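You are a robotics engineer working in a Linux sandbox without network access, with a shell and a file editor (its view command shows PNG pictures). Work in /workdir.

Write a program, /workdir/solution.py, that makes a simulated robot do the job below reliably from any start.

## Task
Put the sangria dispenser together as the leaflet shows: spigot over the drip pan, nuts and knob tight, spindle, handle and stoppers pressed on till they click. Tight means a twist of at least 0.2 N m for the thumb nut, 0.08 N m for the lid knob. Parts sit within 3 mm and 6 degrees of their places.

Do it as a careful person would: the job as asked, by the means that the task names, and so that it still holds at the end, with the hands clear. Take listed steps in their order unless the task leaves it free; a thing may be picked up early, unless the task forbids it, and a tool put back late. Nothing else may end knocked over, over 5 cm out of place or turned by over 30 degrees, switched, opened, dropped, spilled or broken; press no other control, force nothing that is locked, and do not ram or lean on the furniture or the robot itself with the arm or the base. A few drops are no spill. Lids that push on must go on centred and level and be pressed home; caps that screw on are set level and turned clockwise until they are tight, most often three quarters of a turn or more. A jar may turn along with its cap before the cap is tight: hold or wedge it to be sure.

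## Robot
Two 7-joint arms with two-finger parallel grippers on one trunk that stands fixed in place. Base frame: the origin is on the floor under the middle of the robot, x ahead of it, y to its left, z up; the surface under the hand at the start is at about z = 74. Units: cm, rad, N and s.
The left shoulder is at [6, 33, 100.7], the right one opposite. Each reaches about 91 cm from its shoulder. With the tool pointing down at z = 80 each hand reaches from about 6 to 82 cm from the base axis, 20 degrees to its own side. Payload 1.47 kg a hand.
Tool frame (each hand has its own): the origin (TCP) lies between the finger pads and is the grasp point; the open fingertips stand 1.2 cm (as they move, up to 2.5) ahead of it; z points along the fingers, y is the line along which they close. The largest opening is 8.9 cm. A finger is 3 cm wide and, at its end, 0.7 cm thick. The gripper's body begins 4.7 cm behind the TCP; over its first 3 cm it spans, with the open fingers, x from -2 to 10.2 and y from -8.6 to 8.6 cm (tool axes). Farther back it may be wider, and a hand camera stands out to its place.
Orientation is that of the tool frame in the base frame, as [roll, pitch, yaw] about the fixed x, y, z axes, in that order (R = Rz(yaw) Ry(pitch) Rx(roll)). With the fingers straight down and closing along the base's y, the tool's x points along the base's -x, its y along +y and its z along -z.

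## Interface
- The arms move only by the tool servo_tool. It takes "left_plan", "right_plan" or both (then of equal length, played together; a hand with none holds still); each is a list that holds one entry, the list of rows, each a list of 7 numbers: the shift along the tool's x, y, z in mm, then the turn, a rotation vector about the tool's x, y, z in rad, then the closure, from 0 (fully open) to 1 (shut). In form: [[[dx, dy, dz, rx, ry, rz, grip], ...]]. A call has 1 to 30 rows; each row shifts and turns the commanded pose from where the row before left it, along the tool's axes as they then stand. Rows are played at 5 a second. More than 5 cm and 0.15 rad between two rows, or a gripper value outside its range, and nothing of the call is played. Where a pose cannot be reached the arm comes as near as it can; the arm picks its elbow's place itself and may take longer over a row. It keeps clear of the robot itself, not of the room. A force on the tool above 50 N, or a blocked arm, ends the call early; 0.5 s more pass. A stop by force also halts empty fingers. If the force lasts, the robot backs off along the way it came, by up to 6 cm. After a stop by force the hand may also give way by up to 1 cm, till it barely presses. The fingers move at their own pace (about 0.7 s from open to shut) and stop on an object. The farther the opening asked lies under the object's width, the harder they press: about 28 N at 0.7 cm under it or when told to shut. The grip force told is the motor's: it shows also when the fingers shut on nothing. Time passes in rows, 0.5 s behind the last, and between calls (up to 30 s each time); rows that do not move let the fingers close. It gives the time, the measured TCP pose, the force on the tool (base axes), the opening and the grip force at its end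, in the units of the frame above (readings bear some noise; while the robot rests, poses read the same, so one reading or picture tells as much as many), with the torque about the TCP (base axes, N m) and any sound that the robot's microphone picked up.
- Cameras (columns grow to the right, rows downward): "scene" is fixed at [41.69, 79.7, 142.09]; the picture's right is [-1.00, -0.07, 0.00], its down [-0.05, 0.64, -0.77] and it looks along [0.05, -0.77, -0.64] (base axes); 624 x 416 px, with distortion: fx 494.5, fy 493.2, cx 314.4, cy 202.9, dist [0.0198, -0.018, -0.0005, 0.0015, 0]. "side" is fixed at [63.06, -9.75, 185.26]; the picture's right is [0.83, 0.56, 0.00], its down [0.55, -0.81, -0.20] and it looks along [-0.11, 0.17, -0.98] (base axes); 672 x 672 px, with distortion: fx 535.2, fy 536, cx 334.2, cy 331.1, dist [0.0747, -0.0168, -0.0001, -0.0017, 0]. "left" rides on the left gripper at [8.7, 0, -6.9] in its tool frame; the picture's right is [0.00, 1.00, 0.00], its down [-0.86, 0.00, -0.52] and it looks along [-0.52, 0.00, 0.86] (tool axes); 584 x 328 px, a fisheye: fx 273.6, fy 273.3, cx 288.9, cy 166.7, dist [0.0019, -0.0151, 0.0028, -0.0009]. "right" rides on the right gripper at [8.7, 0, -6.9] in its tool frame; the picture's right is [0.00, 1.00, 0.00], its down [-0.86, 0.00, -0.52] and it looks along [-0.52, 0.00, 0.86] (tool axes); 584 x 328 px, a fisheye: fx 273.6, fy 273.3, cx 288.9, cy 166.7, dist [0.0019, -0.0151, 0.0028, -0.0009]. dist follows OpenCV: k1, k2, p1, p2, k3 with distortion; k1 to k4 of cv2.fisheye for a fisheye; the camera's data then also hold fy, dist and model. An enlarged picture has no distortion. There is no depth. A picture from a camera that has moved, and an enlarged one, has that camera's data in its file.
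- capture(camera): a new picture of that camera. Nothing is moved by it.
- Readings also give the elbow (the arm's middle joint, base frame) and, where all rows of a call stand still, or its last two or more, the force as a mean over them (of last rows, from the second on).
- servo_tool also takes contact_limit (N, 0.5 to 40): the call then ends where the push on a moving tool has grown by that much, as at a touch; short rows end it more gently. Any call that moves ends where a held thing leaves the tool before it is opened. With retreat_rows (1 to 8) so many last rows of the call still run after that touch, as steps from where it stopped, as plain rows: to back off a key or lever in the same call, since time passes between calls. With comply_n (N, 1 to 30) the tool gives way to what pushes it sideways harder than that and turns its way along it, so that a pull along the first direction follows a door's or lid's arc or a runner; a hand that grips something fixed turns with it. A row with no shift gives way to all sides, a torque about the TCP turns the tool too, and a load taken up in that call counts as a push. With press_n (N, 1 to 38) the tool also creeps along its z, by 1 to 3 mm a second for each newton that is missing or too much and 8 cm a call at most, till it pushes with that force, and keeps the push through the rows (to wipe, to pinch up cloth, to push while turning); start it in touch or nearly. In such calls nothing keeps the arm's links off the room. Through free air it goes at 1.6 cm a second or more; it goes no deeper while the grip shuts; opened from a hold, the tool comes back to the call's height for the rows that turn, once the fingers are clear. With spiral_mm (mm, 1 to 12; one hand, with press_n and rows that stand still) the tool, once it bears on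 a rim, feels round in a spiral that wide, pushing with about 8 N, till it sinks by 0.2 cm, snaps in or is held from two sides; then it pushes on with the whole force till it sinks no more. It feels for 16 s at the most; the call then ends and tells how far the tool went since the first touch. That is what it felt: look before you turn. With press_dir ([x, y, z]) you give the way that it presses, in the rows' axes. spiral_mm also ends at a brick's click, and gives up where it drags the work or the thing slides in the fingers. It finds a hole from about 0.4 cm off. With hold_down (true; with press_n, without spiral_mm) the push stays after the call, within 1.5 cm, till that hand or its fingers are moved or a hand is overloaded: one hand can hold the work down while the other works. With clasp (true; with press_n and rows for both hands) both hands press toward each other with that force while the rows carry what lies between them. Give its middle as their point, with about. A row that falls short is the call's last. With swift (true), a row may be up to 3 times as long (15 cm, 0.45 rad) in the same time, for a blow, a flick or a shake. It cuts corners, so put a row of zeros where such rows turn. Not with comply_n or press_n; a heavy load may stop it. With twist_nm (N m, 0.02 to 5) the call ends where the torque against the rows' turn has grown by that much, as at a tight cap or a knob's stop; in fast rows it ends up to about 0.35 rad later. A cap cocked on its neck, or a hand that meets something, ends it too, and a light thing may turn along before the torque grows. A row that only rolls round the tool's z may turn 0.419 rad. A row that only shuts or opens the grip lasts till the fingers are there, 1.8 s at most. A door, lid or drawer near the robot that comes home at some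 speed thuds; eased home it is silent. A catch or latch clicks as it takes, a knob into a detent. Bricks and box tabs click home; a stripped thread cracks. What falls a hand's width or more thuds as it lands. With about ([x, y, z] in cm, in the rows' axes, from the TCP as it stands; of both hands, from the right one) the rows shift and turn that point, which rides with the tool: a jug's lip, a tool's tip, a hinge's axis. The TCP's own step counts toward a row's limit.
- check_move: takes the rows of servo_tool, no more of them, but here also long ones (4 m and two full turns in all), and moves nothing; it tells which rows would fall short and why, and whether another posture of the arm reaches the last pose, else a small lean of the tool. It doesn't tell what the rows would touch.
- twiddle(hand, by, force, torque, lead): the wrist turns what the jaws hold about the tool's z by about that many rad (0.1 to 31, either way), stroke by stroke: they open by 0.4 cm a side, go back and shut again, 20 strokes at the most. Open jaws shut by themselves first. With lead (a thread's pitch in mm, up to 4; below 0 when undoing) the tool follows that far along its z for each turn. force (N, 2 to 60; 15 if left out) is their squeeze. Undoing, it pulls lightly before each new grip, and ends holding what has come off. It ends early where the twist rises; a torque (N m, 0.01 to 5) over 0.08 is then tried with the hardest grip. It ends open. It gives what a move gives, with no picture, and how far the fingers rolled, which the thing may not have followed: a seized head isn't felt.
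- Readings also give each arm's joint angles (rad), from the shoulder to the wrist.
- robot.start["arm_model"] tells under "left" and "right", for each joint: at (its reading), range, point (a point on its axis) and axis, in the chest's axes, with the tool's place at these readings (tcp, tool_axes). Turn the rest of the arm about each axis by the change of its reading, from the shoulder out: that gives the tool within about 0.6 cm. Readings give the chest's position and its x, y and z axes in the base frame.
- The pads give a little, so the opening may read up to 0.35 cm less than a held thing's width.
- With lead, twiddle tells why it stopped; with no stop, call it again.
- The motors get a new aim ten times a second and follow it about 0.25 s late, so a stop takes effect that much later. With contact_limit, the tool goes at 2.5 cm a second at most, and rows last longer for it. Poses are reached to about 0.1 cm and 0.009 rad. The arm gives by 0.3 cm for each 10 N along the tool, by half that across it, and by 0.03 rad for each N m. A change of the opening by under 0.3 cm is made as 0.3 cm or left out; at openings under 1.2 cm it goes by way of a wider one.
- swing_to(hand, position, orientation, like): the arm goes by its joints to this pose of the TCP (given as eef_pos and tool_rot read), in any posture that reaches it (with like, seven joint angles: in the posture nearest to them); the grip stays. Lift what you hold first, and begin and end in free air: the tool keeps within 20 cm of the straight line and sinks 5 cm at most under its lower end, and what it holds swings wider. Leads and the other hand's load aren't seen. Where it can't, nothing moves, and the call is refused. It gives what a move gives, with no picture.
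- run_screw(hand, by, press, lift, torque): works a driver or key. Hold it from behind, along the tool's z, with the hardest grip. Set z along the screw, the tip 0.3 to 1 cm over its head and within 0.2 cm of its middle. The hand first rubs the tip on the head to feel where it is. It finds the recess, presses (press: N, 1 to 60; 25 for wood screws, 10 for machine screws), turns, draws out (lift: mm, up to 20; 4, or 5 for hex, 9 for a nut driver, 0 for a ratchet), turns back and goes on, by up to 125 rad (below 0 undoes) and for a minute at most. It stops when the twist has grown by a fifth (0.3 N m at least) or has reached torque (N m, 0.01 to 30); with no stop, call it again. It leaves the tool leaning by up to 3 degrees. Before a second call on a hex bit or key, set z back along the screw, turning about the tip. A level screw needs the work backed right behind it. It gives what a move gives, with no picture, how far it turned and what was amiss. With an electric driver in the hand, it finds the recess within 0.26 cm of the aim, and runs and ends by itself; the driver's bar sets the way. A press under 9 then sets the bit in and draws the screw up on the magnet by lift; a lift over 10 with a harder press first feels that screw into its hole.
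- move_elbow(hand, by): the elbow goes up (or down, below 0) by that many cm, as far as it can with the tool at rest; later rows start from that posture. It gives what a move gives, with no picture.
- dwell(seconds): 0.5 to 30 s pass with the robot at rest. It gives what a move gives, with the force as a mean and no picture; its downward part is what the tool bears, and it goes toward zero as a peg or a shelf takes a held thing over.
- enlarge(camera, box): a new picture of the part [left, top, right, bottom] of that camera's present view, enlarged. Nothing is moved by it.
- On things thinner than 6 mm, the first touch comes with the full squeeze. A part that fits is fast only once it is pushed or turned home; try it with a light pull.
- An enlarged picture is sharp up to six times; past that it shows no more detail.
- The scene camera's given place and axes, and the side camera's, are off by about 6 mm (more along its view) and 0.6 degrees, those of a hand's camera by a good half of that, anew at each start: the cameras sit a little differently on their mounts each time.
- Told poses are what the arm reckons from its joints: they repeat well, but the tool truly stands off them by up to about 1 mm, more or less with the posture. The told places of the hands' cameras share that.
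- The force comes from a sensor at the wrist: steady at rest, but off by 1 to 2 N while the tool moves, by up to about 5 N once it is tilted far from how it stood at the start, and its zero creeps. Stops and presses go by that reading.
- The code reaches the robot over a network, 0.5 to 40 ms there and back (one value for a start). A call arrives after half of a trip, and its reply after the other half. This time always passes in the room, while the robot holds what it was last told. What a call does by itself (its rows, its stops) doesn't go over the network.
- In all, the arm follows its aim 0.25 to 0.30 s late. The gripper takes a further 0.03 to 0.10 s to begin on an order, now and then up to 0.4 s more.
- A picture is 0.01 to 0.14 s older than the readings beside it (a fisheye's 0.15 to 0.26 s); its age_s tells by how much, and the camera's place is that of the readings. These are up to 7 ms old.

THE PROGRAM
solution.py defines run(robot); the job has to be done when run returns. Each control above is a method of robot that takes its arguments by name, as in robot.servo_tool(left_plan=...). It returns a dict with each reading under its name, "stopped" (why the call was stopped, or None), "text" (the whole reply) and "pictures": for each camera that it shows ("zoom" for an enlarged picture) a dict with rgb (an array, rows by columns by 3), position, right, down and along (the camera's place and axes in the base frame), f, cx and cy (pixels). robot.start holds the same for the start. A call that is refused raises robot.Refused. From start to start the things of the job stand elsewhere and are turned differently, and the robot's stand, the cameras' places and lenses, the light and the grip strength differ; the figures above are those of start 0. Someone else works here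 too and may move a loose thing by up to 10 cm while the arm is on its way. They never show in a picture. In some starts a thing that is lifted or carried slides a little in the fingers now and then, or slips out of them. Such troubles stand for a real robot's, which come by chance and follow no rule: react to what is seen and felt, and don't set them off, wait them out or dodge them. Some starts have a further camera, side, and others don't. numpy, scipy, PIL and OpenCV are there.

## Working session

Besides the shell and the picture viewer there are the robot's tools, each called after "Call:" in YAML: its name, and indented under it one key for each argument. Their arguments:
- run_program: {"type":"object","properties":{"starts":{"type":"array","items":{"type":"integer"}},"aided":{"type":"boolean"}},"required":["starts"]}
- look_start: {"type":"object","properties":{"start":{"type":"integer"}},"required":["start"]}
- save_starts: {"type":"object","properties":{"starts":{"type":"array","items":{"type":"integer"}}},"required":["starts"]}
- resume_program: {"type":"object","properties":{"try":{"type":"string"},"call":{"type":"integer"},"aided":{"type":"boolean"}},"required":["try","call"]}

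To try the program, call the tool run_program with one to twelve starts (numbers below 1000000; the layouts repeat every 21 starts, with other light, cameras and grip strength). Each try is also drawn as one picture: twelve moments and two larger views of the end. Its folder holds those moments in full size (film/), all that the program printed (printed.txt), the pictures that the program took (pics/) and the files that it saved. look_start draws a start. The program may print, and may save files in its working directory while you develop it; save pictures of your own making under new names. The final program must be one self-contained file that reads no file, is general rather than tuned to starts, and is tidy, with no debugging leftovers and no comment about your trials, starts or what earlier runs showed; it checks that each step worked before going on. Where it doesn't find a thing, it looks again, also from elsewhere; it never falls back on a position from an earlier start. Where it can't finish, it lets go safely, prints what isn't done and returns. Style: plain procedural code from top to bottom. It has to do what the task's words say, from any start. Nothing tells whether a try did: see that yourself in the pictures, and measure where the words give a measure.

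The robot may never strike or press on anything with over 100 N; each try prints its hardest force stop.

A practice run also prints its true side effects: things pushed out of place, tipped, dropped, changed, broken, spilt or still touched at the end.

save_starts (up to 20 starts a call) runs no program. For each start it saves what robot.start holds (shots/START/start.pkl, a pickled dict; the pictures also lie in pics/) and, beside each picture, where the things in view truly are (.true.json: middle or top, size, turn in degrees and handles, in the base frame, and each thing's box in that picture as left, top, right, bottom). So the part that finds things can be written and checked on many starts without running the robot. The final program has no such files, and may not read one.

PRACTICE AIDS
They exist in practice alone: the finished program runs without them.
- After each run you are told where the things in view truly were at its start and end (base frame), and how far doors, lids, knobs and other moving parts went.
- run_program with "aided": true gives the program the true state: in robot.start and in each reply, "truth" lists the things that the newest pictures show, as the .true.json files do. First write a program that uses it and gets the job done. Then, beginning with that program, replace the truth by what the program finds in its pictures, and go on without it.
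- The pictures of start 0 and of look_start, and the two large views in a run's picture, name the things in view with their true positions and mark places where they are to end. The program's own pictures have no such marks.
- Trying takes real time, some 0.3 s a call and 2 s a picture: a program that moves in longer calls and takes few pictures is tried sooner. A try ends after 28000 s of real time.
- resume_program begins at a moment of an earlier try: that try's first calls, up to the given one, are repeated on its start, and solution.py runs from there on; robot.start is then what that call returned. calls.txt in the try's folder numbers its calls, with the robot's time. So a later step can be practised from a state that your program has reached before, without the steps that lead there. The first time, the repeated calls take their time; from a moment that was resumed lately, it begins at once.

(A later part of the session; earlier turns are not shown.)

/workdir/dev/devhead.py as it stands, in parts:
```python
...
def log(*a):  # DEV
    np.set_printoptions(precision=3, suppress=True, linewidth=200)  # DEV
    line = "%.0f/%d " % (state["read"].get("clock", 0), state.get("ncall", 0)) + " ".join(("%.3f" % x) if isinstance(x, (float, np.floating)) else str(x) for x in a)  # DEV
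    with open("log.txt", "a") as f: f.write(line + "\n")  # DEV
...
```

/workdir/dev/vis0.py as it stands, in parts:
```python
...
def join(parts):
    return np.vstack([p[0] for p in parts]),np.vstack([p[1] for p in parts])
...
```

Call:
run_program:
  starts: [21,22,23,24,25,26,27,28,29,30]

```text
start 21: the program ran to its end; ended at 386 s after 247 calls; force stops 0; side effects: none; picture: runs/021_start21/film.png
truly, at the start (base frame, cm): dispenser base middle [52.8, 0.8, 81.1], turned -90.0 degrees; wooden leg middle [40.8, 40.4, 78.7], turned 0.0 degrees; wooden leg middle [58.4, 35.0, 78.7], turned -16.0 degrees; wooden leg middle [52.0, 38.6, 78.7], turned 151.0 degrees; wooden leg middle [40.7, 34.6, 78.7], turned 6.0 degrees; wooden shelf middle [43.6, 19.5, 74.7], turned -89.0 degrees; drip pan middle [34.5, -13.6, 74.8], turned -87.0 degrees; drip grate middle [51.8, -26.2, 74.8], turned 89.0 degrees; dispenser jar middle [66.3, 20.6, 82.0], turned 176.0 degrees; ice tube middle [68.8, -27.2, 80.1], turned 48.0 degrees; fruit basket middle [57.7, -39.0, 80.1], turned 8.0 degrees; wooden lid middle [77.0, -13.5, 75.5], turned -74.0 degrees; thumb nut middle [63.2, -15.3, 74.7], turned 114.0 degrees; thumb nut middle [33.2, -37.4, 74.7], turned -61.0 degrees; thumb nut middle [43.2, -29.1, 74.7], turned 165.0 degrees; thumb nut middle [59.0, -29.6, 74.7], turned 29.0 degrees
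truly, at the end (base frame, cm): dispenser base middle [52.8, 0.8, 81.1], turned -90.0 degrees; wooden leg middle [40.8, 40.4, 78.7], turned 0.0 degrees; wooden leg middle [63.0, -5.8, 80.5], turned -46.0 degrees; wooden leg middle [52.0, 38.4, 78.7], turned 161.0 degrees; wooden leg middle [40.7, 34.6, 78.7], turned 6.0 degrees; wooden shelf middle [43.6, 19.5, 74.7], turned -89.0 degrees; drip pan middle [34.5, -13.6, 74.8], turned -87.0 degrees; drip grate middle [51.8, -26.2, 74.8], turned 89.0 degrees; dispenser jar middle [66.3, 20.6, 82.0], turned 176.0 degrees; ice tube middle [68.8, -27.2, 80.1], turned 48.0 degrees; fruit basket middle [57.7, -39.0, 80.1], turned 8.0 degrees; wooden lid middle [77.0, -13.5, 75.5], turned -74.0 degrees; thumb nut middle [63.2, -15.3, 74.7], turned 114.0 degrees; thumb nut middle [33.2, -37.4, 74.7], turned -61.0 degrees; thumb nut middle [43.2, -29.1, 74.7], turned 165.0 degrees; thumb nut middle [59.0, -29.6, 74.7], turned 29.0 degrees
Stopped: the leg does not go into its place. Not done: leg, leg, leg, shelf, nut, nut, nut, nut, grate, pan, jar, spindle, handle, ice tube, basket, blue stopper, red stopper, knob, lid.
The left hand could not go back as planned: the leg does not go into its place.

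start 22: the program ran to its end; ended at 1639 s after 1010 calls; force stops 0; side effects: none; picture: runs/021_start22/film.png
truly, at the start (base frame, cm): dispenser base middle [58.7, 5.6, 81.1], turned -87.0 degrees; wooden leg middle [47.6, 44.6, 78.7], turned -100.0 degrees; wooden leg middle [36.8, 15.1, 78.7], turned 110.0 degrees; wooden leg middle [64.0, 43.1, 78.7], turned 117.0 degrees; wooden leg middle [75.1, 43.3, 78.7], turned -45.0 degrees; wooden shelf middle [48.9, 30.7, 74.7], turned -7.0 degrees; drip pan middle [44.5, -11.9, 74.8], turned -98.0 degrees; drip grate middle [55.5, -11.4, 74.8], turned -150.0 degrees; dispenser jar middle [71.2, 29.6, 82.0], turned -90.0 degrees; ice tube middle [50.1, -26.5, 80.1], turned 154.0 degrees; fruit basket middle [82.7, -24.8, 80.1], turned 28.0 degrees; wooden lid middle [89.2, -10.6, 75.5], turned 101.0 degrees; thumb nut middle [42.5, 4.8, 74.7], turned -99.0 degrees; thumb nut middle [38.8, -30.2, 74.7], turned 58.0 degrees; thumb nut middle [70.8, -18.8, 74.7], turned -63.0 degrees; thumb nut middle [73.1, -13.1, 74.7], turned 89.0 degrees
truly, at the end (base frame, cm): dispenser base middle [52.3, 5.7, 81.1], turned -87.0 degrees; wooden leg middle [49.9, -1.1, 80.5], turned -158.0 degrees; wooden leg middle [63.0, -0.3, 80.5], turned 86.0 degrees; wooden leg middle [62.3, 12.8, 80.5], turned 74.0 degrees; wooden leg middle [49.1, 12.1, 80.5], turned -117.0 degrees; wooden shelf middle [56.0, 5.8, 86.0], turned 4.0 degrees; drip pan middle [44.3, 5.1, 76.1], turned 93.0 degrees; drip grate middle [44.2, 5.1, 76.5], turned -87.0 degrees; dispenser jar middle [53.1, 5.6, 93.9], turned -88.0 degrees; ice tube middle [55.9, 8.5, 93.3], turned -128.0 degrees; fruit basket middle [56.1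, 2.9, 93.3], turned -75.0 degrees; wooden lid middle [56.0, 5.7, 102.6], turned -178.0 degrees; thumb nut middle [62.3, 12.9, 87.4], turned 123.0 degrees; thumb nut middle [63.0, -0.3, 87.4], turned -97.0 degrees; thumb nut middle [49.8, -1.1, 87.4], turned 86.0 degrees; spigot spindle middle [45.5, 5.4, 90.5], turned -176.0 degrees
The dispenser is assembled.

start 23: the program ran to its end; ended at 1777 s after 1167 calls; force stops 0; side effects: none; picture: runs/021_start23/film.png
truly, at the start (base frame, cm): dispenser base middle [62.8, -4.2, 81.1], turned -90.0 degrees; wooden leg middle [55.3, 34.3, 78.7], turned -43.0 degrees; wooden leg middle [72.4, 32.4, 78.7], turned 68.0 degrees; wooden leg middle [42.5, 27.5, 78.7], turned 90.0 degrees; wooden leg middle [55.6, 28.3, 78.7], turned 99.0 degrees; wooden shelf middle [53.5, 15.6, 74.7], turned -89.0 degrees; drip pan middle [45.7, -16.6, 74.8], turned 88.0 degrees; drip grate middle [80.2, 0.7, 74.8], turned 77.0 degrees; dispenser jar middle [75.6, 20.2, 82.0], turned -71.0 degrees; ice tube middle [55.4, -18.7, 80.1], turned 160.0 degrees; fruit basket middle [54.4, -34.7, 80.1], turned 67.0 degrees; wooden lid middle [89.8, -27.4, 75.5], turned 12.0 degrees; thumb nut middle [45.0, -25.4, 74.7], turned -104.0 degrees; thumb nut middle [65.2, -22.4, 74.7], turned -144.0 degrees; thumb nut middle [75.8, -19.6, 74.7], turned -162.0 degrees; thumb nut middle [44.0, -35.0, 74.7], turned 112.0 degrees
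truly, at the end (base frame, cm): dispenser base middle [54.3, -4.5, 81.1], turned -90.0 degrees; wooden leg middle [51.5, -11.1, 80.5], turned -89.0 degrees; wooden leg middle [51.6, 2.1, 80.5], turned -38.0 degrees; wooden leg middle [64.6, -11.2, 80.5], turned 44.0 degrees; wooden leg middle [64.8, 2.0, 80.5], turned 144.0 degrees; wooden shelf middle [58.0, -4.5, 86.0], turned -90.0 degrees; drip pan middle [46.3, -4.6, 76.4], turned 91.0 degrees; drip grate middle [46.2, -4.5, 76.7], turned -89.0 degrees; dispenser jar middle [55.2, -4.6, 93.9], turned -90.0 degrees; ice tube middle [58.1, -1.8, 93.3], turned -50.0 degrees; fruit basket middle [58.1, -7.3, 93.3], turned 158.0 degrees; wooden lid middle [58.1, -4.5, 102.6], turned -13.0 degrees; thumb nut middle [64.7, 2.0, 87.4], turned -66.0 degrees; thumb nut middle [64.6, -11.2, 87.4], turned -151.0 degrees; thumb nut middle [51.5, 2.1, 87.4], turned -157.0 degrees; thumb nut middle [51.4, -11.1, 87.4], turned 164.0 degrees
The dispenser is assembled.

start 24: the program ran to its end; ended at 950 s after 580 calls; force stops 0; side effects: none; picture: runs/021_start24/film.png
truly, at the start (base frame, cm): dispenser base middle [48.4, 5.6, 81.1], turned 92.0 degrees; wooden leg middle [31.6, 25.2, 78.7], turned 50.0 degrees; wooden leg middle [72.7, 42.8, 78.7], turned 79.0 degrees; wooden leg middle [42.7, 41.4, 78.7], turned 138.0 degrees; wooden leg middle [60.4, 44.2, 78.7], turned -85.0 degrees; wooden shelf middle [43.5, 26.8, 74.7], turned -90.0 degrees; drip pan middle [34.9, -19.2, 74.8], turned -108.0 degrees; drip grate middle [45.3, -18.7, 74.8], turned 117.0 degrees; dispenser jar middle [63.2, 26.5, 82.0], turned 92.0 degrees; ice tube middle [72.2, -18.5, 80.1], turned -78.0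 degrees; fruit basket middle [65.9, -24.9, 80.1], turned -177.0 degrees; wooden lid middle [73.2, -6.3, 75.5], turned -75.0 degrees; thumb nut middle [32.5, 5.8, 74.7], turned 109.0 degrees; thumb nut middle [36.5, -28.6, 74.7], turned 136.0 degrees; thumb nut middle [54.2, -21.0, 74.7], turned -117.0 degrees; thumb nut middle [43.0, -8.6, 74.7], turned -38.0 degrees
truly, at the end (base frame, cm): dispenser base middle [48.4, 5.6, 81.1], turned 92.0 degrees; wooden leg middle [38.2, -1.3, 80.5], turned 36.0 degrees; wooden leg middle [37.8, 11.8, 80.5], turned -10.0 degrees; wooden leg middle [51.1, 12.2, 80.5], turned 95.0 degrees; wooden leg middle [51.4, -0.9, 80.5], turned -143.0 degrees; wooden shelf middle [44.6, 5.5, 86.0], turned -179.0 degrees; drip pan middle [34.9, -19.2, 74.8], turned -108.0 degrees; drip grate middle [45.3, -18.7, 74.8], turned 117.0 degrees; dispenser jar middle [63.2, 26.5, 82.0], turned 92.0 degrees; ice tube middle [72.2, -18.5, 80.1], turned -78.0 degrees; fruit basket middle [65.9, -24.9, 80.1], turned -177.0 degrees; wooden lid middle [73.2, -6.3, 75.5], turned -75.0 degrees; thumb nut middle [32.3, 5.8, 74.7], turned 110.0 degrees; thumb nut middle [51.4, -0.9, 87.4], turned 159.0 degrees; thumb nut middle [51.0, 12.3, 87.4], turned 144.0 degrees; thumb nut middle [38.2, -1.3, 87.4], turned -24.0 degrees
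Stopped: the right arm has no clear way. Not done: nut, grate, pan, jar, spindle, handle, ice tube, basket, blue stopper, red stopper, knob, lid.

start 25: the program ran to its end; ended at 187 s after 109 calls; force stops 0; side effects: none; picture: runs/021_start25/film.png
truly, at the start (base frame, cm): dispenser base middle [53.0, -5.2, 81.1], turned -89.0 degrees; wooden leg middle [49.4, 31.9, 78.7], turned 166.0 degrees; wooden leg middle [41.0, 31.0, 78.7], turned -96.0 degrees; wooden leg middle [35.8, 33.8, 78.7], turned 162.0 degrees; wooden leg middle [61.7, 31.3, 78.7], turned 30.0 degrees; wooden shelf middle [46.5, 14.9, 74.7], turned -92.0 degrees; drip pan middle [62.3, -24.6, 74.8], turned -21.0 degrees; drip grate middle [35.2, -5.2, 74.8], turned -80.0 degrees; dispenser jar middle [68.6, 15.3, 82.0], turned -6.0 degrees; ice tube middle [78.1, -35.6, 80.1], turned 9.0 degrees; fruit basket middle [42.5, -37.9, 80.1], turned -38.0 degrees; wooden lid middle [77.8, -22.7, 75.5], turned -72.0 degrees; thumb nut middle [37.0, -24.5, 74.7], turned -71.0 degrees; thumb nut middle [50.4, -23.9, 74.7], turned -91.0 degrees; thumb nut middle [42.7, -22.5, 74.7], turned 22.0 degrees; thumb nut middle [38.9, -30.5, 74.7], turned -147.0 degrees
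truly, at the end (base frame, cm): dispenser base middle [53.0, -5.2, 81.1], turned -89.0 degrees; wooden leg middle [49.4, 31.9, 78.7], turned 166.0 degrees; wooden leg middle [41.0, 31.0, 78.7], turned -96.0 degrees; wooden leg middle [35.8, 33.8, 78.7], turned 162.0 degrees; wooden leg middle [61.7, 31.3, 78.7], turned 30.0 degrees; wooden shelf middle [46.5, 14.9, 74.7], turned -92.0 degrees; drip pan middle [62.3, -24.6, 74.8], turned -21.0 degrees; drip grate middle [35.2, -5.2, 74.8], turned -80.0 degrees; dispenser jar middle [68.6, 15.3, 82.0], turned -6.0 degrees; ice tube middle [78.1, -35.6, 80.1], turned 9.0 degrees; fruit basket middle [42.5, -37.9, 80.1], turned -38.0 degrees; wooden lid middle [77.8, -22.7, 75.5], turned -72.0 degrees; thumb nut middle [37.0, -24.5, 74.7], turned -71.0 degrees; thumb nut middle [50.4, -23.9, 74.7], turned -91.0 degrees; thumb nut middle [42.7, -22.5, 74.7], turned 22.0 degrees; thumb nut middle [38.9, -30.5, 74.7], turned -147.0 degrees
Stopped: the spindle is not to be found. Not done: all steps.

start 26: the program ran to its end; ended at 1486 s after 906 calls; force stops 0; side effects: none; picture: runs/021_start26/film.png
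truly, at the start (base frame, cm): dispenser base middle [51.9, -12.8, 81.1], turned -85.0 degrees; wooden leg middle [33.9, -8.5, 78.7], turned -73.0 degrees; wooden leg middle [55.8, 24.5, 78.7], turned 81.0 degrees; wooden leg middle [61.6, 20.8, 78.7], turned 166.0 degrees; wooden leg middle [33.7, 25.0, 78.7], turned 105.0 degrees; wooden shelf middle [46.0, 12.2, 74.7], turned 176.0 degrees; drip pan middle [35.7, -35.6, 74.8], turned -166.0 degrees; drip grate middle [47.4, -30.8, 74.8], turned -88.0 degrees; dispenser jar middle [66.9, 5.7, 82.0], turned -91.0 degrees; ice tube middle [57.6, -44.7, 80.1], turned 162.0 degrees; fruit basket middle [57.7, -29.9, 80.1], turned -76.0 degrees; wooden lid middle [83.1, -32.1, 75.5], turned -94.0 degrees; thumb nut middle [72.5, -36.6, 74.7], turned 91.0 degrees; thumb nut middle [41.4, -46.6, 74.7], turned 84.0 degrees; thumb nut middle [38.1, -26.5, 74.7], turned -52.0 degrees; thumb nut middle [46.9, -44.4, 74.7], turned -84.0 degrees
truly, at the end (base frame, cm): dispenser base middle [44.7, -12.5, 81.1], turned -85.0 degrees; wooden leg middle [42.4, -19.4, 80.5], turned -68.0 degrees; wooden leg middle [41.3, -6.2, 80.5], turned 38.0 degrees; wooden leg middle [54.4, -5.0, 80.5], turned 141.0 degrees; wooden leg middle [55.6, -18.2, 80.5], turned 72.0 degrees; wooden shelf middle [48.4, -12.3, 86.0], turned 95.0 degrees; drip pan middle [36.8, -36.0, 74.8], turned 13.0 degrees; drip grate middle [36.9, -36.0, 75.2], turned -167.0 degrees; dispenser jar middle [66.9, 5.7, 82.0], turned -91.0 degrees; ice tube middle [57.6, -44.7, 80.1], turned 162.0 degrees; fruit basket middle [44.4, 12.6, 80.1], turned -31.0 degrees; wooden lid middle [83.1, -32.1, 75.5], turned -94.0 degrees; thumb nut middle [55.6, -18.1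, 87.4], turned 109.0 degrees; thumb nut middle [54.4, -5.0, 87.4], turned 81.0 degrees; thumb nut middle [41.2, -6.2, 87.4], turned -34.0 degrees; thumb nut middle [42.5, -19.4, 87.4], turned -27.0 degrees
Stopped: the right arm has no clear way. Not done: pan, jar, spindle, handle, ice tube, basket, blue stopper, red stopper, knob, lid.

start 27: the program ran to its end; ended at 1674 s after 1037 calls; force stops 0; side effects: none; picture: runs/021_start27/film.png
truly, at the start (base frame, cm): dispenser base middle [55.9, 2.3, 81.1], turned -89.0 degrees; wooden leg middle [37.6, 9.2, 78.7], turned 88.0 degrees; wooden leg middle [53.4, 37.6, 78.7], turned -133.0 degrees; wooden leg middle [46.1, 35.5, 78.7], turned -137.0 degrees; wooden leg middle [72.7, 34.2, 78.7], turned 167.0 degrees; wooden shelf middle [45.5, 21.4, 74.7], turned -90.0 degrees; drip pan middle [40.9, -14.1, 74.8], turned -99.0 degrees; drip grate middle [50.1, -16.0, 74.8], turned -82.0 degrees; dispenser jar middle [68.8, 21.6, 82.0], turned 90.0 degrees; ice tube middle [55.9, -29.2, 80.1], turned -151.0 degrees; fruit basket middle [86.5, -26.0, 80.1], turned -158.0 degrees; wooden lid middle [77.7, -13.6, 75.5], turned -103.0 degrees; thumb nut middle [45.3, -26.8, 74.7], turned 102.0 degrees; thumb nut middle [44.9, -32.9, 74.7], turned 81.0 degrees; thumb nut middle [65.2, -23.0, 74.7], turned 92.0 degrees; thumb nut middle [56.4, -9.8, 74.7], turned 18.0 degrees
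truly, at the end (base frame, cm): dispenser base middle [55.9, 2.2, 81.1], turned -89.0 degrees; wooden leg middle [66.4, -4.2, 80.5], turned 50.0 degrees; wooden leg middle [66.2, 8.9, 80.5], turned -160.0 degrees; wooden leg middle [53.1, -4.4, 80.5], turned 179.0 degrees; wooden leg middle [52.9, 8.8, 80.5], turned 107.0 degrees; wooden shelf middle [59.7, 2.2, 86.0], turned -89.0 degrees; drip pan middle [47.8, 2.1, 76.1], turned 91.0 degrees; drip grate middle [47.7, 2.0, 76.5], turned 91.0 degrees; dispenser jar middle [56.8, 2.2, 93.9], turned -91.0 degrees; ice tube middle [59.8, 4.9, 93.3], turned -151.0 degrees; fruit basket middle [59.7, -0.6, 93.3], turned 1.0 degrees; wooden lid middle [59.7, 2.2, 102.6], turned -95.0 degrees; thumb nut middle [66.2, 9.0, 87.4], turned 8.0 degrees; thumb nut middle [53.1, -4.4, 87.4], turned 120.0 degrees; thumb nut middle [66.3, -4.2, 87.4], turned 148.0 degrees; thumb nut middle [53.0, 8.8, 87.4], turned -157.0 degrees
The dispenser is assembled.

start 28: the program ran to its end; ended at 1026 s after 643 calls; force stops 0; side effects: none; picture: runs/021_start28/film.png
truly, at the start (base frame, cm): dispenser base middle [57.8, 0.8, 81.1], turned -90.0 degrees; wooden leg middle [71.7, 37.6, 78.7], turned 48.0 degrees; wooden leg middle [39.4, 34.7, 78.7], turned -126.0 degrees; wooden leg middle [45.4, 37.7, 78.7], turned -60.0 degrees; wooden leg middle [53.4, 35.9, 78.7], turned -167.0 degrees; wooden shelf middle [48.5, 21.8, 74.7], turned -90.0 degrees; drip pan middle [40.6, -16.2, 74.8], turned 54.0 degrees; drip grate middle [50.4, -20.5, 74.8], turned -97.0 degrees; dispenser jar middle [68.0, 24.7, 82.0], turned 91.0 degrees; ice tube middle [62.9, -32.9, 80.1], turned 173.0 degrees; fruit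 basket middle [64.7, -26.4, 80.1], turned 172.0 degrees; wooden lid middle [85.3, -18.4, 75.5], turned 121.0 degrees; thumb nut middle [40.3, 3.0, 74.7], turned -19.0 degrees; thumb nut middle [62.7, -19.1, 74.7], turned -124.0 degrees; thumb nut middle [54.8, -30.1, 74.7], turned 159.0 degrees; thumb nut middle [40.4, -7.0, 74.7], turned -58.0 degrees
truly, at the end (base frame, cm): dispenser base middle [55.4, 0.5, 81.1], turned -90.0 degrees; wooden leg middle [65.6, -6.1, 80.5], turned 3.0 degrees; wooden leg middle [52.5, 7.1, 80.5], turned -156.0 degrees; wooden leg middle [52.5, -6.0, 80.5], turned -102.0 degrees; wooden leg middle [65.7, 7.2, 80.5], turned 165.0 degrees; wooden shelf middle [59.0, 0.6, 86.0], turned -90.0 degrees; drip pan middle [40.2, -17.5, 74.8], turned 51.0 degrees; drip grate middle [40.3, -17.5, 75.2], turned -129.0 degrees; dispenser jar middle [68.0, 24.7, 82.0], turned 91.0 degrees; ice tube middle [62.9, -32.9, 80.1], turned 173.0 degrees; fruit basket middle [64.7, -26.4, 80.1], turned 172.0 degrees; wooden lid middle [85.3, -18.4, 75.5], turned 121.0 degrees; thumb nut middle [65.7, -6.1, 87.4], turned -23.0 degrees; thumb nut middle [52.5, 7.1, 87.4], turned 109.0 degrees; thumb nut middle [52.5, -6.1, 87.4], turned -134.0 degrees; thumb nut middle [65.7, 7.1, 87.4], turned -65.0 degrees
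Stopped: the right arm has no clear way. Not done: pan, jar, spindle, handle, ice tube, basket, blue stopper, red stopper, knob, lid.

start 29: the program ran to its end; ended at 1589 s after 1024 calls; force stops 0; side effects: none; picture: runs/021_start29/film.png
truly, at the start (base frame, cm): dispenser base middle [54.6, -3.1, 81.1], turned -92.0 degrees; wooden leg middle [33.6, 30.1, 78.7], turned -91.0 degrees; wooden leg middle [53.5, 33.1, 78.7], turned -49.0 degrees; wooden leg middle [35.0, -1.5, 78.7], turned 12.0 degrees; wooden leg middle [72.8, 28.9, 78.7], turned -16.0 degrees; wooden shelf middle [44.9, 16.7, 74.7], turned -85.0 degrees; drip pan middle [37.7, -20.7, 74.8], turned 24.0 degrees; drip grate middle [51.6, -24.3, 74.8], turned -83.0 degrees; dispenser jar middle [66.9, 16.5, 82.0], turned -82.0 degrees; ice tube middle [66.6, -30.7, 80.1], turned 165.0 degrees; fruit basket middle [63.2, -19.8, 80.1], turned -120.0 degrees; wooden lid middle [82.8, -20.4, 75.5], turned 136.0 degrees; thumb nut middle [41.8, -33.9, 74.7], turned 144.0 degrees; thumb nut middle [30.9, -43.2, 74.7], turned 149.0 degrees; thumb nut middle [65.0, -42.5, 74.7], turned -114.0 degrees; thumb nut middle [35.5, -30.8, 74.7], turned 9.0 degrees
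truly, at the end (base frame, cm): dispenser base middle [54.6, -3.2, 81.1], turned -92.0 degrees; wooden leg middle [52.0, 3.5, 80.5], turned -109.0 degrees; wooden leg middle [65.1, 3.2, 80.5], turned -82.0 degrees; wooden leg middle [64.8, -10.0, 80.5], turned -5.0 degrees; wooden leg middle [51.5, -9.7, 80.5], turned -93.0 degrees; wooden shelf middle [58.4, -3.3, 86.0], turned -91.0 degrees; drip pan middle [46.5, -3.0, 76.1], turned 88.0 degrees; drip grate middle [45.5, -3.4, 77.7], turned 91.0 degrees; dispenser jar middle [55.7, -3.2, 93.9], turned -92.0 degrees; ice tube middle [58.6, -0.5, 93.3], turned -103.0 degrees; fruit basket middle [58.5, -6.0, 93.3], turned -47.0 degrees; wooden lid middle [58.5, -3.3, 102.6], turned -134.0 degrees; thumb nut middle [51.9, 3.5, 87.4], turned 166.0 degrees; thumb nut middle [51.6, -9.7, 87.4], turned -175.0 degrees; thumb nut middle [64.8, -10.0, 87.4], turned -78.0 degrees; thumb nut middle [65.1, 3.2, 87.4], turned 14.0 degrees
The dispenser is assembled.

start 30: the program ran to its end; ended at 1672 s after 1093 calls; force stops 0; side effects: none; picture: runs/021_start30/film.png
truly, at the start (base frame, cm): dispenser base middle [52.5, 4.6, 81.1], turned -88.0 degrees; wooden leg middle [35.7, 43.2, 78.7], turned -34.0 degrees; wooden leg middle [36.7, 38.0, 78.7], turned -76.0 degrees; wooden leg middle [31.9, 38.3, 78.7], turned 73.0 degrees; wooden leg middle [63.9, 37.5, 78.7], turned -126.0 degrees; wooden shelf middle [44.7, 26.0, 74.7], turned -90.0 degrees; drip pan middle [34.2, -13.2, 74.8], turned -86.0 degrees; drip grate middle [50.8, -12.2, 74.8], turned 51.0 degrees; dispenser jar middle [64.5, 24.4, 82.0], turned -88.0 degrees; ice tube middle [75.2, -23.4, 80.1], turned -93.0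 degrees; fruit basket middle [74.6, -30.9, 80.1], turned 51.0 degrees; wooden lid middle [80.2, -10.6, 75.5], turned 21.0 degrees; thumb nut middle [35.2, 13.5, 74.7], turned 3.0 degrees; thumb nut middle [45.0, -21.4, 74.7], turned 91.0 degrees; thumb nut middle [42.6, -12.5, 74.7], turned 143.0 degrees; thumb nut middle [42.8, -27.8, 74.7], turned -94.0 degrees
truly, at the end (base frame, cm): dispenser base middle [52.5, 4.5, 81.1], turned -89.0 degrees; wooden leg middle [62.7, 11.4, 80.5], turned -138.0 degrees; wooden leg middle [49.8, -2.2, 80.5], turned -120.0 degrees; wooden leg middle [49.6, 11.1, 80.5], turned 29.0 degrees; wooden leg middle [63.1, -1.9, 80.5], turned 145.0 degrees; wooden shelf middle [56.3, 4.5, 86.0], turned -88.0 degrees; drip pan middle [44.5, 4.2, 76.1], turned 91.0 degrees; drip grate middle [44.4, 4.2, 76.5], turned -89.0 degrees; dispenser jar middle [53.5, 4.4, 93.9], turned -87.0 degrees; ice tube middle [56.3, 7.3, 93.3], turned -46.0 degrees; fruit basket middle [56.6, 1.8, 93.3], turned 143.0 degrees; wooden lid middle [56.3, 4.6, 102.6], turned -48.0 degrees; thumb nut middle [63.0, -1.8, 87.4], turned -17.0 degrees; thumb nut middle [49.5, 11.0, 87.4], turned 36.0 degrees; thumb nut middle [62.7, 11.4, 87.4], turned 136.0 degrees; thumb nut middle [49.8, -2.2, 87.4], turned -99.0 degrees
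The dispenser is assembled.
```

```bash
cd /workdir; pkill -f mon.sh; awk 'NR%5==1' tmp/mon.txt | tr '\n' ';'; echo
grep -c . runs/021_start2*/log.txt | tr '\n' ' '; for n in 21 22 23 24 25 26 27 28 29 30; do echo "== $n"; grep TROUBLE runs/021_start$n/log.txt | cut -c1-90; done; awk '/STEP 1 /{f=1} f' runs/021_start21/log.txt | cut -c1-130 | grep -v '^  ' | head -60
```

```text
10:50 1 369 3615 0.06;11:00 11 3217 767 3.29;11:10 9 2568 1416 0.06;11:20 9 2569 1414 0.09;11:30 8 2302 1682 0.19;11:40 7 1986 1998 0.39;11:50 5 1458 2526 0.38;
runs/021_start21/log.txt:154 runs/021_start22/log.txt:352 runs/021_start23/log.txt:401 runs/021_start24/log.txt:219 runs/021_start25/log.txt:36 runs/021_start26/log.txt:357 runs/021_start27/log.txt:351 runs/021_start28/log.txt:233 runs/021_start29/log.txt:356 == 21
298/163 TROUBLE the leg does not go into its place
318/180 TROUBLE the leg does not go into its place
334/196 TROUBLE the leg does not go into its place
350/212 TROUBLE the leg does not go into its place
366/228 TROUBLE the leg does not go into its place
== 22
1100/674 TROUBLE the spindle is not where it was
== 23
438/268 TROUBLE the fingers missed the nut
1049/660 TROUBLE the pan slipped out of the fingers
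1099/708 TROUBLE the fingers missed the pan
== 24
290/161 TROUBLE the leg slipped out of the fingers
522/313 TROUBLE the fingers missed the nut
829/498 TROUBLE the right arm has no clear way
855/515 TROUBLE the right arm has no clear way
880/531 TROUBLE the right arm has no clear way
908/550 TROUBLE the right arm has no clear way
935/567 TROUBLE the right arm has no clear way
== 25
== 26
494/281 TROUBLE the leg does not go into its place
1112/663 TROUBLE the grate slipped out of the fingers
1145/684 TROUBLE the grate slipped out of the fingers
1305/796 TROUBLE the right arm has no clear way
1333/822 TROUBLE the fingers missed the pan
1367/845 TROUBLE the right arm has no clear way
1398/865 TROUBLE the right arm has no clear way
1429/887 TROUBLE the right arm has no clear way
== 27
363/219 TROUBLE the fingers missed the nut
1490/914 TROUBLE the lid slipped out of the fingers
== 28
1003/623 TROUBLE the pan slipped out of the fingers
1012/631 TROUBLE the right arm has no clear way
1015/634 TROUBLE the right arm has no clear way
1017/637 TROUBLE the right arm has no clear way
1019/640 TROUBLE the right arm has no clear way
== 29
1088/702 TROUBLE the spindle does not go into its place
== 30
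636/388 TROUBLE the fingers missed the nut
162/77 STEP 1 leg cpu 74 10:58:54
162/77 JOB leg -> base left cost 0.910 tilt 0.000 lean 0.160 [58.395 35.158 74.   ] [63.117 -5.714 75.8  ]
172/82 refit leg 0.670 True [-0.096 -0.089 -0.   ] [ 0. -0.  0.]
178/85 take leg left False 2.48 2.600 [-0.007  0.049 -0.008]
186/90 refit leg 0.710 True [-0.157  0.103 -0.328] [-0.  0. -0.]
186/90 refit leg 0.770 False [ 0.01  -0.029  0.034] [-0.009 -0.006 -0.   ]
186/90 slid [-0.002 -0.008 -0.013] sight [-0.447  0.272 -0.852]
186/91 refit base 0.760 True [-0.041  0.016  0.   ] [-0.     0.    -0.001]
198/95 sink leg [-0.086 -0.09  -0.012] [ 0.4 -0.2  0.9]
202/100 refit base 0.710 True [-0.017  0.006 -0.   ] [-0.    -0.    -0.001]
202/100 refit leg 0.590 True [-0.    -0.    -0.048] [ 0. -0.  0.]
202/100 check leg 0.590 -0.048 0.000
202/100 STEP 2 leg cpu 78 11:00:06
202/100 JOB leg -> base left cost 0.779 tilt 0.000 lean 0.000 [52.044 38.731 74.   ] [63.049  7.496 75.8  ]
210/105 refit leg 0.700 True [-0.065 -0.111 -0.   ] [ 0. -0. -0.]
217/109 take leg left False 2.55 2.600 [-0.019 -0.01   0.045]
223/114 refit leg 0.620 True [-0.046  0.125 -0.105] [-0.  0. -0.]
223/114 refit leg 0.660 False [-0.026 -0.02  -0.375] [-0.021  0.005  0.   ]
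223/114 slid [-0.008  0.005  0.053] sight [-0.169  0.611 -0.773]
223/115 refit base 0.690 True [ 0.082 -0.033  0.   ] [-0.    -0.     0.001]
236/122 sink leg [ 0.031 -0.026  1.563] [ 0.  -0.3  0.3]
237/123 sink leg [ 0.012 -0.022  1.563] [-0.2  0.   0.6]
238/124 sink leg [ 0.039 -0.027  1.563] [-0.2  0.   0.5]
239/125 sink leg [ 0.022 -0.032  1.563] [ 0.1 -0.2  0.3]
241/126 sink leg [ 0.022 -0.032  1.563] [-0.2  0.   0.3]
242/127 sink leg [ 0.022 -0.032  1.563] [ 0.  -0.1  0.3]
243/128 sink leg [ 0.022 -0.032  1.563] [-0.1 -0.1  0.2]
244/129 sink leg [ 0.022 -0.032  1.563] [-0.2 -0.1  0.5]
249/132 refit leg 0.640 True [-0.052  0.136 -0.169] [-0.  0.  0.]
249/132 refit leg 0.650 False [-0.036  0.086  0.071] [ 0.016  0.007 -0.   ]
249/132 slid [-0.02  -0.006 -0.007] sight [-0.17   0.612 -0.773]
249/133 refit base 0.710 True [-0.014  0.01  -0.   ] [ 0.    -0.     0.002]
262/140 sink leg [ 0.003 -0.101  1.576] [ 0.  -0.2  0.4]
263/141 sink leg [-0.011 -0.085  1.576] [-0.3  0.   0.4]
264/142 sink leg [-0.001 -0.095  1.576] [-0.1  0.1  0.3]
266/143 sink leg [ 0.003 -0.111  1.576] [-0.1  0.1  0.5]
267/144 sink leg [-0.001 -0.095  1.576] [ 0.1 -0.1  0.2]
268/145 sink leg [-0.011 -0.095  1.576] [-0.2  0.1  0.4]
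269/146 sink leg [ 0.003 -0.111  1.576] [-0.1  0.2  0.5]
271/147 sink leg [-0.011 -0.095  1.576] [0.  0.2 0.3]
275/150 refit leg 0.620 True [-0.048  0.185 -0.059] [-0.  0.  0.]
275/150 refit leg 0.630 False [-0.016  0.007 -0.035] [-0.006  0.003  0.   ]
275/150 slid [0.004 0.019 0.145] sight [-0.171  0.613 -0.772]
275/151 refit base 0.720 True [ 0.006 -0.005 -0.   ] [-0. -0. -0.]
286/155 sink leg [ 0.031 -0.01   1.701] [-0.2  0.1  0.5]
287/156 sink leg [0.027 0.007 1.701] [0.2 0.1 0.2]
288/157 sink leg [0.017 0.007 1.701] [0.  0.1 0.3]
290/158 sink leg [0.017 0.007 1.701] [0.  0.1 0.2]
291/159 sink leg [ 0.017 -0.003  1.701] [-0.2  0.1  0.5]
292/160 sink leg [ 0.017 -0.003  1.701] [-0.1  0.2  0.3]
293/161 sink leg [ 0.017 -0.003  1.701] [-0.2  0.2  0.4]
295/162 sink leg [ 0.017 -0.003  1.701] [0.1 0.  0.3]
298/163 TROUBLE the leg does not go into its place
303/167 refit leg 0.610 True [-0.106 -0.003 -0.135] [-0. -0.  0.]
303/167 refit leg 0.610 False [-0.049  0.004  0.314] [ 0.002  0.015 -0.001]
303/167 slid [-0.002  0.026  0.019] sight [-0.644  0.004 -0.765]
308/172 refit leg 0.610 True [-0.118  0.041  0.086] [-0. -0.  0.]
308/172 refit leg 0.640 False [-0.002 -0.012 -0.102] [-0.004  0.001  0.   ]
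308/172 slid [-0.021  0.039  0.189] sight [-0.653  0.011 -0.757]
314/177 refit leg 0.640 True [-0.126 -0.008 -0.168] [-0. -0. -0.]
```

```bash
cd /workdir; sed -n '112,124p;128,131p;162,174p' runs/021_start21/trace.txt | cut -c1-260
```

```text
112 222.0 swing l 0  e[63.05, 7.46, 99.31] t[3.14, -0.003, -1.309] w[-0.1, -0.4, -0.3] t[0.05, 0.0, 0.01] w2.48 | 
113 223.0 dwell 
114 223.0 enlar l 0 {'box': [164, 74, 418, 328]} e[63.05, 7.48, 99.29] t[3.14, -0.003, -1.309] w[0.0, -0.1, -0.4] t[0.02, -0.01, 0.0] w2.48 | 
115 223.0 enlar l 0 {'box': [190, 0, 388, 198]} e[63.05, 7.48, 99.29] t[3.14, -0.003, -1.309] w[0.0, -0.1, -0.4] t[0.02, -0.01, 0.0] w2.48 | 
116 224.0 servo l 1  e[63.21, 7.52, 99.18] t[3.14, -0.003, -1.307] w[0.0, -0.1, -0.3] t[0.01, 0.0, 0.01] w2.48 | 
117 225.6 servo l 5 {'contact_limit': 6} e[63.02, 7.46, 97.49] t[3.14, -0.003, -1.309] w[0.1, 0.1, -0.3] t[0.0, 0.02, 0.0] w2.48 | 
118 226.3 servo l 1  e[63.18, 7.51, 97.46] t[3.138, -0.002, -1.307] w[0.1, -0.1, -0.2] t[0.02, 0.0, 0.0] w2.48 | 
119 227.1 servo l 1  e[63.02, 7.45, 97.58] t[3.14, -0.003, -1.309] w[0.4, -0.1, -0.4] t[0.02, -0.04, 0.0] w2.48 | 
120 227.9 servo l 1  e[63.19, 7.51, 97.46] t[3.14, -0.002, -1.307] w[-0.2, 0.1, -0.3] t[-0.02, -0.03, 0.01] w2.48 | 
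121 234.4 servo l 30 {'contact_limit': 6} e[63.15, 7.47, 86.53] t[3.138, -0.002, -1.309] w[0.0, -0.2, -0.5] t[0.03, 0.0, 0.01] w2.48 | 
122 235.6 servo l 12 {'contact_limit': 6} e[63.14, 7.46, 85.95] t[3.14, -0.003, -1.309] w[0.0, -0.3, 0.3] t[0.04, -0.01, 0.01] w2.48 | stopped in row 3 (left hand): the force on the tool changed by as much as was asked; the commanded pose now lies on the row's
123 236.8 servo l 11 {'contact_limit': 6} e[63.14, 7.46, 85.95] t[3.138, -0.002, -1.309] w[-0.2, 0.0, 0.6] t[0.06, 0.03, 0.01] w2.48 | stopped in row 4 (left hand): the force on the tool changed by as much as was asked; the commanded pose now lies on the row's
124 238.1 servo l 11 {'contact_limit': 6} e[63.15, 7.45, 85.95] t[3.14, -0.002, -1.309] w[-0.2, 0.0, 0.5] t[0.05, 0.01, 0.01] w2.48 | stopped in row 4 (left hand): the force on the tool changed by as much as was asked; the commanded pose now lies on the row's 
128 243.1 servo l 11 {'contact_limit': 6} e[63.15, 7.45, 85.95] t[3.138, -0.002, -1.309] w[-0.1, -0.1, 0.2] t[0.06, 0.03, 0.01] w2.48 | stopped in row 3 (left hand): the force on the tool changed by as much as was asked; the commanded pose now lies on the row'
129 244.3 servo l 11 {'contact_limit': 6} e[63.15, 7.45, 85.95] t[3.138, -0.002, -1.309] w[-0.2, -0.1, 0.5] t[0.06, 0.01, 0.01] w2.48 | stopped in row 4 (left hand): the force on the tool changed by as much as was asked; the commanded pose now lies on the row'
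130 248.0 servo l 16  e[63.15, 7.52, 99.19] t[3.14, -0.003, -1.309] w[-0.2, -0.1, -0.7] t[0.02, -0.03, -0.01] w2.48 | 
131 249.1 dwell 
162 294.6 servo l 10 {'contact_limit': 6} e[63.12, 7.46, 85.95] t[-3.14, 0.0, -1.309] w[0.1, 0.0, 0.3] t[0.02, -0.01, 0.0] w2.48 | stopped in row 4 (left hand): the force on the tool changed by as much as was asked; the commanded pose now lies on the row's lin
163 298.4 servo l 16  e[63.18, 7.58, 98.99] t[3.132, -0.002, -1.307] w[0.1, 0.0, -0.5] t[0.01, 0.02, -0.01] w2.48 | 
164 300.0 swing l 0  e[46.96, 14.73, 122.62] t[-3.122, 0.035, -1.295] w[-0.1, -0.1, -0.7] t[0.02, 0.0, 0.0] w2.48 | 
165 302.0 swing l 0  e[51.98, 38.64, 85.41] t[3.141, -0.004, -0.005] w[-0.3, -0.1, -0.9] t[0.01, -0.04, 0.02] w2.48 | 
166 303.0 dwell 
167 303.0 enlar l 0 {'box': [163, 74, 417, 328]} e[51.98, 38.67, 85.44] t[3.14, -0.004, 0.0] w[0.1, 0.0, -0.7] t[0.01, 0.01, 0.0] w2.48 | 
168 303.9 servo l 1  e[51.98, 38.67, 85.42] t[3.14, -0.003, -0.009] w[0.1, -0.1, -0.6] t[0.02, 0.01, 0.0] w2.48 | 
169 305.7 servo l 7 {'contact_limit': 5.0} e[52.07, 38.51, 84.14] t[3.14, -0.003, -0.009] w[0.1, 0.1, 0.1] t[0.02, -0.01, 0.0] w2.48 | stopped in row 6 (left hand): the force on the tool changed by as much as was asked; the commanded pose now lies on the row's
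170 307.3 servo l 5  e[51.89, 38.59, 85.41] t[3.14, -0.003, -0.009] w[0.1, 0.0, -0.7] t[0.0, 0.03, -0.01] w2.48 | 
171 308.3 dwell 
172 308.3 enlar l 0 {'box': [162, 74, 416, 328]} e[51.88, 38.59, 85.39] t[3.14, -0.003, -0.009] w[0.2, 0.0, -0.7] t[0.01, 0.04, -0.01] w2.48 | 
173 309.2 servo l 1  e[52.02, 38.63, 85.26] t[-3.137, -0.009, 0.0] w[-0.2, -0.2, -0.4] t[0.03, -0.03, -0.01] w2.48 | 
174 310.9 servo l 7 {'contact_limit': 5.0} e[52.05, 38.52, 84.14] t[3.14, -0.003, -0.009] w[0.2, 0.0, 0.3] t[0.03, 0.0, 0.0] w2.48 | stopped in row 6 (left hand): the force on the tool changed by as much as was asked; the commanded pose now lies on the row's l
```

View /workdir/runs/021_start21/film.png

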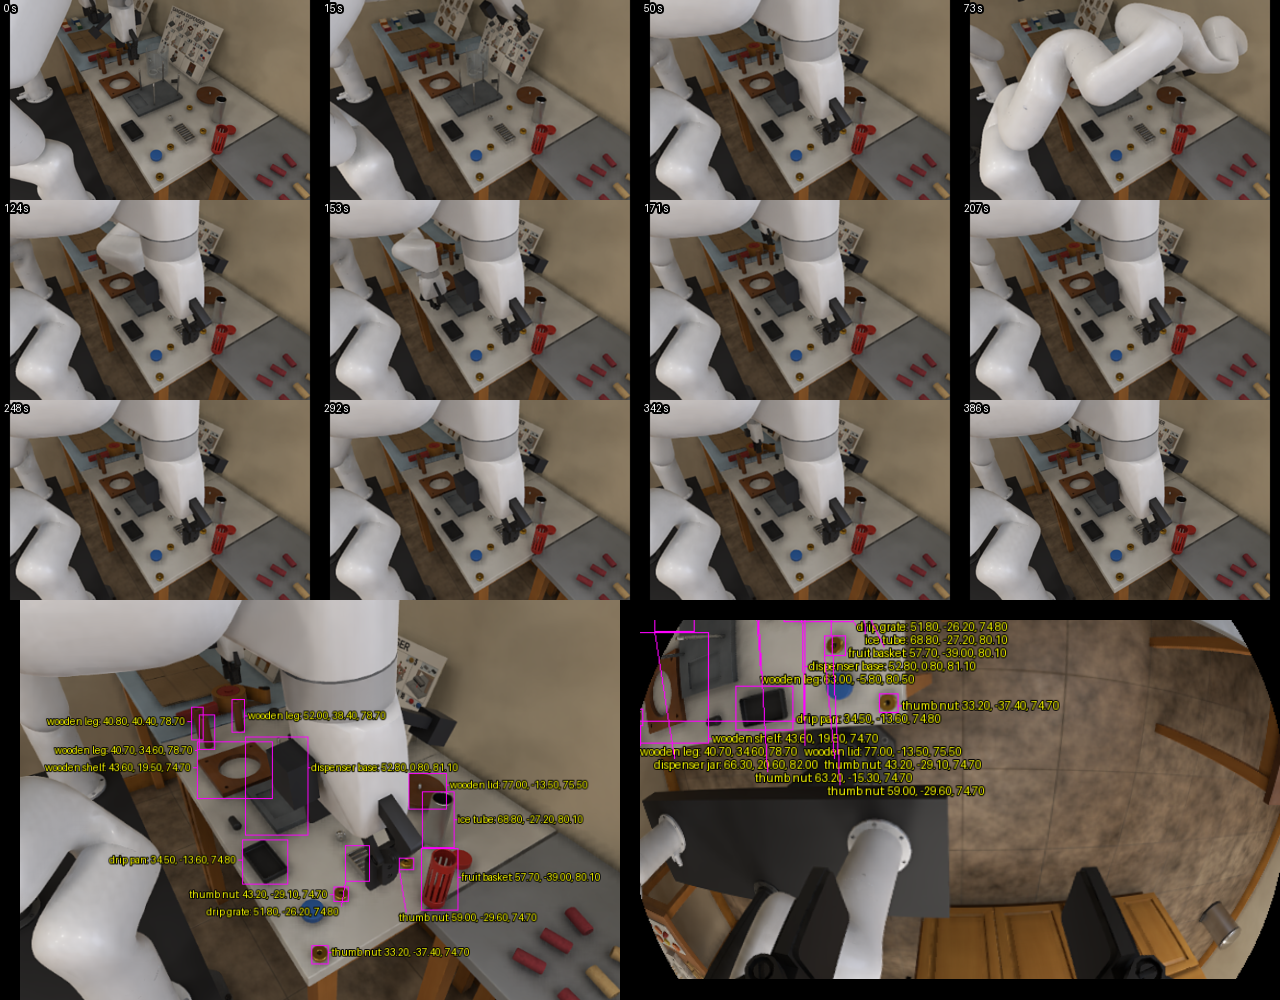

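```bash
cd /workdir; cat > tmp/j1.py <<'E'
import sys,re,numpy as np
def arr(s): return [np.array(x.split(),float) for x in re.findall(r'\[([^\[\],]*)\]',s)]
def jobs(run):
    J=[];cur=None
    for l in open(run+'/log.txt'):
        t=l.split()
        if len(t)<2: continue
        if t[1]=='JOB': cur=dict(kind=l.split('JOB ')[1].split(' ->')[0],to=l.split('-> ')[1].split(' cost')[0],call=t[0],slid=[],sinks=[],tr=[],chk=[],lean=float(l.split('lean ')[1].split()[0]));J.append(cur)
        elif cur is None: pass
        elif t[1]=='slid': cur['slid'].append(arr(l)[0])
        elif t[1]=='sink': cur['sinks'].append(arr(l)[0])
        elif t[1]=='TROUBLE': cur['tr'].append(' '.join(t[2:])[4:40])
        elif t[1]=='check': cur['chk'].append(' '.join(t[-3:]))
    return J
if __name__=='__main__':
  for n in sys.argv[2:]:
    J=jobs(f'runs/{sys.argv[1]}_start{n}');print('==',n,len(J),'jobs')
    for j in J:
        odd=j['tr'] or len(j['sinks'])>2 or any(abs(s[2])>0.25 or np.hypot(*s[:2])>0.2 for s in j['slid']) or len(j['chk'])>1
        if odd: print(' ',j['call'],j['kind'],'->',j['to'],'ln',j['lean'],'slid',[np.round(s,2).tolist() for s in j['slid'][:2]],'sinks',len(j['sinks']),np.round(j['sinks'][-1],2).tolist() if j['sinks'] else '',j['chk'],j['tr'][:1])
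E
python tmp/j1.py 021 22 23 24 26 27 28 29 30
```

```text
== 22 26 jobs
  326/189 leg -> base left ln 0.0 slid [[-0.01, -0.06, -0.27]] sinks 2 [-0.05, 0.11, -0.28] ['0.690 -0.219 0.000'] []
  937/569 grate -> pan left ln 0.0 slid [[0.01, 0.0, 0.04]] sinks 4 [0.1, -0.24, 0.63] ['0.610 -0.061 0.004'] []
  1090/669 spindle -> jar left ln 0.75 slid [] sinks 0  [] ['spindle is not where it was']
== 23 29 jobs
  132/63 pan -> None left ln 0.25 slid [[0.03, -0.05, 0.32]] sinks 1 [0.04, -0.05, 0.28] [] []
  418/255 nut -> base right ln 0.0 slid [] sinks 0  [] ['fingers missed the nut']
  975/612 grate -> pan left ln 0.0 slid [[-0.09, -0.08, -0.1]] sinks 5 [-0.01, 0.1, 0.48] ['0.600 -0.154 0.004'] []
  1026/651 pan -> base left ln 0.25 slid [] sinks 0  [] ['pan slipped out of the fingers']
  1082/692 pan -> base left ln 0.25 slid [] sinks 0  [] ['fingers missed the pan']
  1199/775 spindle -> jar right ln 0.6 slid [[-0.21, -0.0, 0.07]] sinks 4 [0.1, -0.18, 0.68] ['0.700 0.322 0.000'] []
  1316/845 handle -> jar right ln 0.75 slid [[0.04, 0.02, 0.02], [-0.02, -0.01, -0.01]] sinks 17 [-0.16, 0.16, 0.39] ['0.510 0.265 0.000'] []
== 24 16 jobs
  272/152 leg -> base left ln 0.0 slid [] sinks 0  [] ['leg slipped out of the fingers']
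  504/302 nut -> base right ln 0.0 slid [] sinks 0  [] ['fingers missed the nut']
  810/487 nut -> None right ln 0.45 slid [[0.0, 0.09, 0.05]] sinks 1 [-0.0, -0.01, 0.06] [] ['right arm has no clear way']
  838/506 nut -> None right ln 0.443 slid [[-0.0, 0.02, 0.0]] sinks 1 [0.05, 0.01, 0.02] [] ['right arm has no clear way']
  864/523 nut -> None right ln 0.443 slid [[-0.0, 0.05, -0.04]] sinks 1 [-0.04, -0.01, -0.03] [] ['right arm has no clear way']
  890/539 nut -> None right ln 0.338 slid [[0.0, 0.06, 0.08]] sinks 1 [0.04, -0.01, 0.09] [] ['right arm has no clear way']
  918/558 nut -> None right ln 0.338 slid [[-0.01, 0.06, -0.09]] sinks 1 [0.06, 0.01, -0.06] [] ['right arm has no clear way']
== 26 24 jobs
  208/109 handle -> None right ln 0.0 slid [[0.03, -0.12, 0.66], [0.1, -0.03, -0.3]] sinks 4 [0.02, 0.02, 0.14] [] []
  324/169 leg -> base right ln 0.0 slid [[0.04, -0.05, -0.14]] sinks 3 [-0.04, -0.07, -0.13] ['0.480 -0.039 0.000'] []
  408/221 leg -> base right ln 0.0 slid [[0.01, 0.02, -0.12], [0.0, -0.03, 0.08]] sinks 25 [0.0, 0.06, 0.04] [] ['leg does not go into its place']
  589/347 shelf -> base right ln 0.0 slid [[0.03, 0.05, 0.06]] sinks 4 [-0.25, -0.04, -0.02] ['0.740 0.035 0.007'] []
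  1094/654 grate -> None right ln 0.35 slid [] sinks 0  [] ['grate slipped out of the fingers']
  1126/675 grate -> None right ln 0.35 slid [] sinks 0  [] ['grate slipped out of the fingers']
  1199/719 grate -> None right ln 0.45 slid [[-0.02, -0.05, -0.34]] sinks 1 [0.0, 0.06, 0.18] [] []
  1231/742 grate -> pan right ln 0.0 slid [[-0.02, -0.02, 0.2]] sinks 6 [0.26, 0.05, 0.77] ['0.490 -0.043 0.004'] []
  1282/782 pan -> base right ln 0.25 slid [[0.01, -0.01, 0.12]] sinks 1 [0.03, -0.0, 0.11] [] ['right arm has no clear way']
  1316/805 pan -> base right ln 0.25 slid [] sinks 0  [] ['fingers missed the pan']
  1346/834 pan -> base right ln 0.25 slid [[-0.05, -0.0, -0.05]] sinks 1 [0.04, -0.04, -0.06] [] ['right arm has no clear way']
  1380/854 pan -> base right ln 0.251 slid [[-0.12, 0.01, 0.07]] sinks 1 [0.12, -0.04, 0.06] [] ['right arm has no clear way']
  1411/876 pan -> base right ln 0.252 slid [[-0.14, 0.03, 0.37], [-0.13, -0.01, -0.2]] sinks 4 [0.02, -0.0, 0.17] [] ['right arm has no clear way']
== 27 26 jobs
  136/68 leg -> base right ln 0.08 slid [[0.09, -0.06, -0.3]] sinks 3 [0.1, 0.01, -0.3] ['0.350 -0.495 0.000'] []
  348/209 nut -> base right ln 0.0 slid [] sinks 0  [] ['fingers missed the nut']
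  796/489 nut -> base right ln 0.0 slid [[0.09, -0.01, -0.48]] sinks 1 [-0.08, 0.06, 0.58] [] []
  1007/625 jar -> base left ln 0.0 slid [[0.04, 0.22, -0.05]] sinks 1 [-0.02, 0.07, 0.04] ['0.560 -0.059 0.031'] []
  1471/902 lid -> None right ln 0.16 slid [] sinks 0  [] ['lid slipped out of the fingers']
== 28 15 jobs
  336/202 leg -> base left ln 0.0 slid [[-0.05, -0.12, -0.34]] sinks 1 [-0.02, 0.02, -0.35] ['0.840 -0.169 0.000'] []
  978/611 pan -> base right ln 0.25 slid [] sinks 0  [] ['pan slipped out of the fingers']
== 29 22 jobs
  985/618 spindle -> jar left ln 0.75 slid [[0.03, -0.03, 0.0], [0.12, -0.13, -0.03]] sinks 19 [0.04, -0.02, -0.0] [] ['spindle does not go into its place']
  1106/712 spindle -> jar left ln 0.75 slid [[-0.01, 0.01, 0.03]] sinks 4 [-0.01, -0.16, 0.97] ['0.640 0.328 0.000'] []
== 30 23 jobs
  617/377 nut -> base left ln 0.0 slid [] sinks 0  [] ['fingers missed the nut']
  900/553 grate -> pan left ln 0.0 slid [[-0.06, -0.01, -0.08], [0.04, 0.01, 0.07]] sinks 16 [0.01, -0.11, 0.56] ['0.720 -0.060 0.004'] []
  998/637 pan -> base right ln 0.25 slid [[0.07, 0.22, 0.14], [0.01, 0.04, 0.01]] sinks 5 [0.35, -0.12, 0.27] ['0.520 -0.057 0.018'] []
  1127/708 spindle -> jar right ln 0.75 slid [[0.09, 0.09, 0.09], [0.02, 0.02, -0.05]] sinks 14 [-0.21, -0.0, 0.55] ['0.540 0.219 0.000'] []
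  1245/798 handle -> jar right ln 0.6 slid [[0.04, 0.07, -0.17]] sinks 4 [0.02, -0.13, 0.5] ['0.600 0.390 0.000'] []
```

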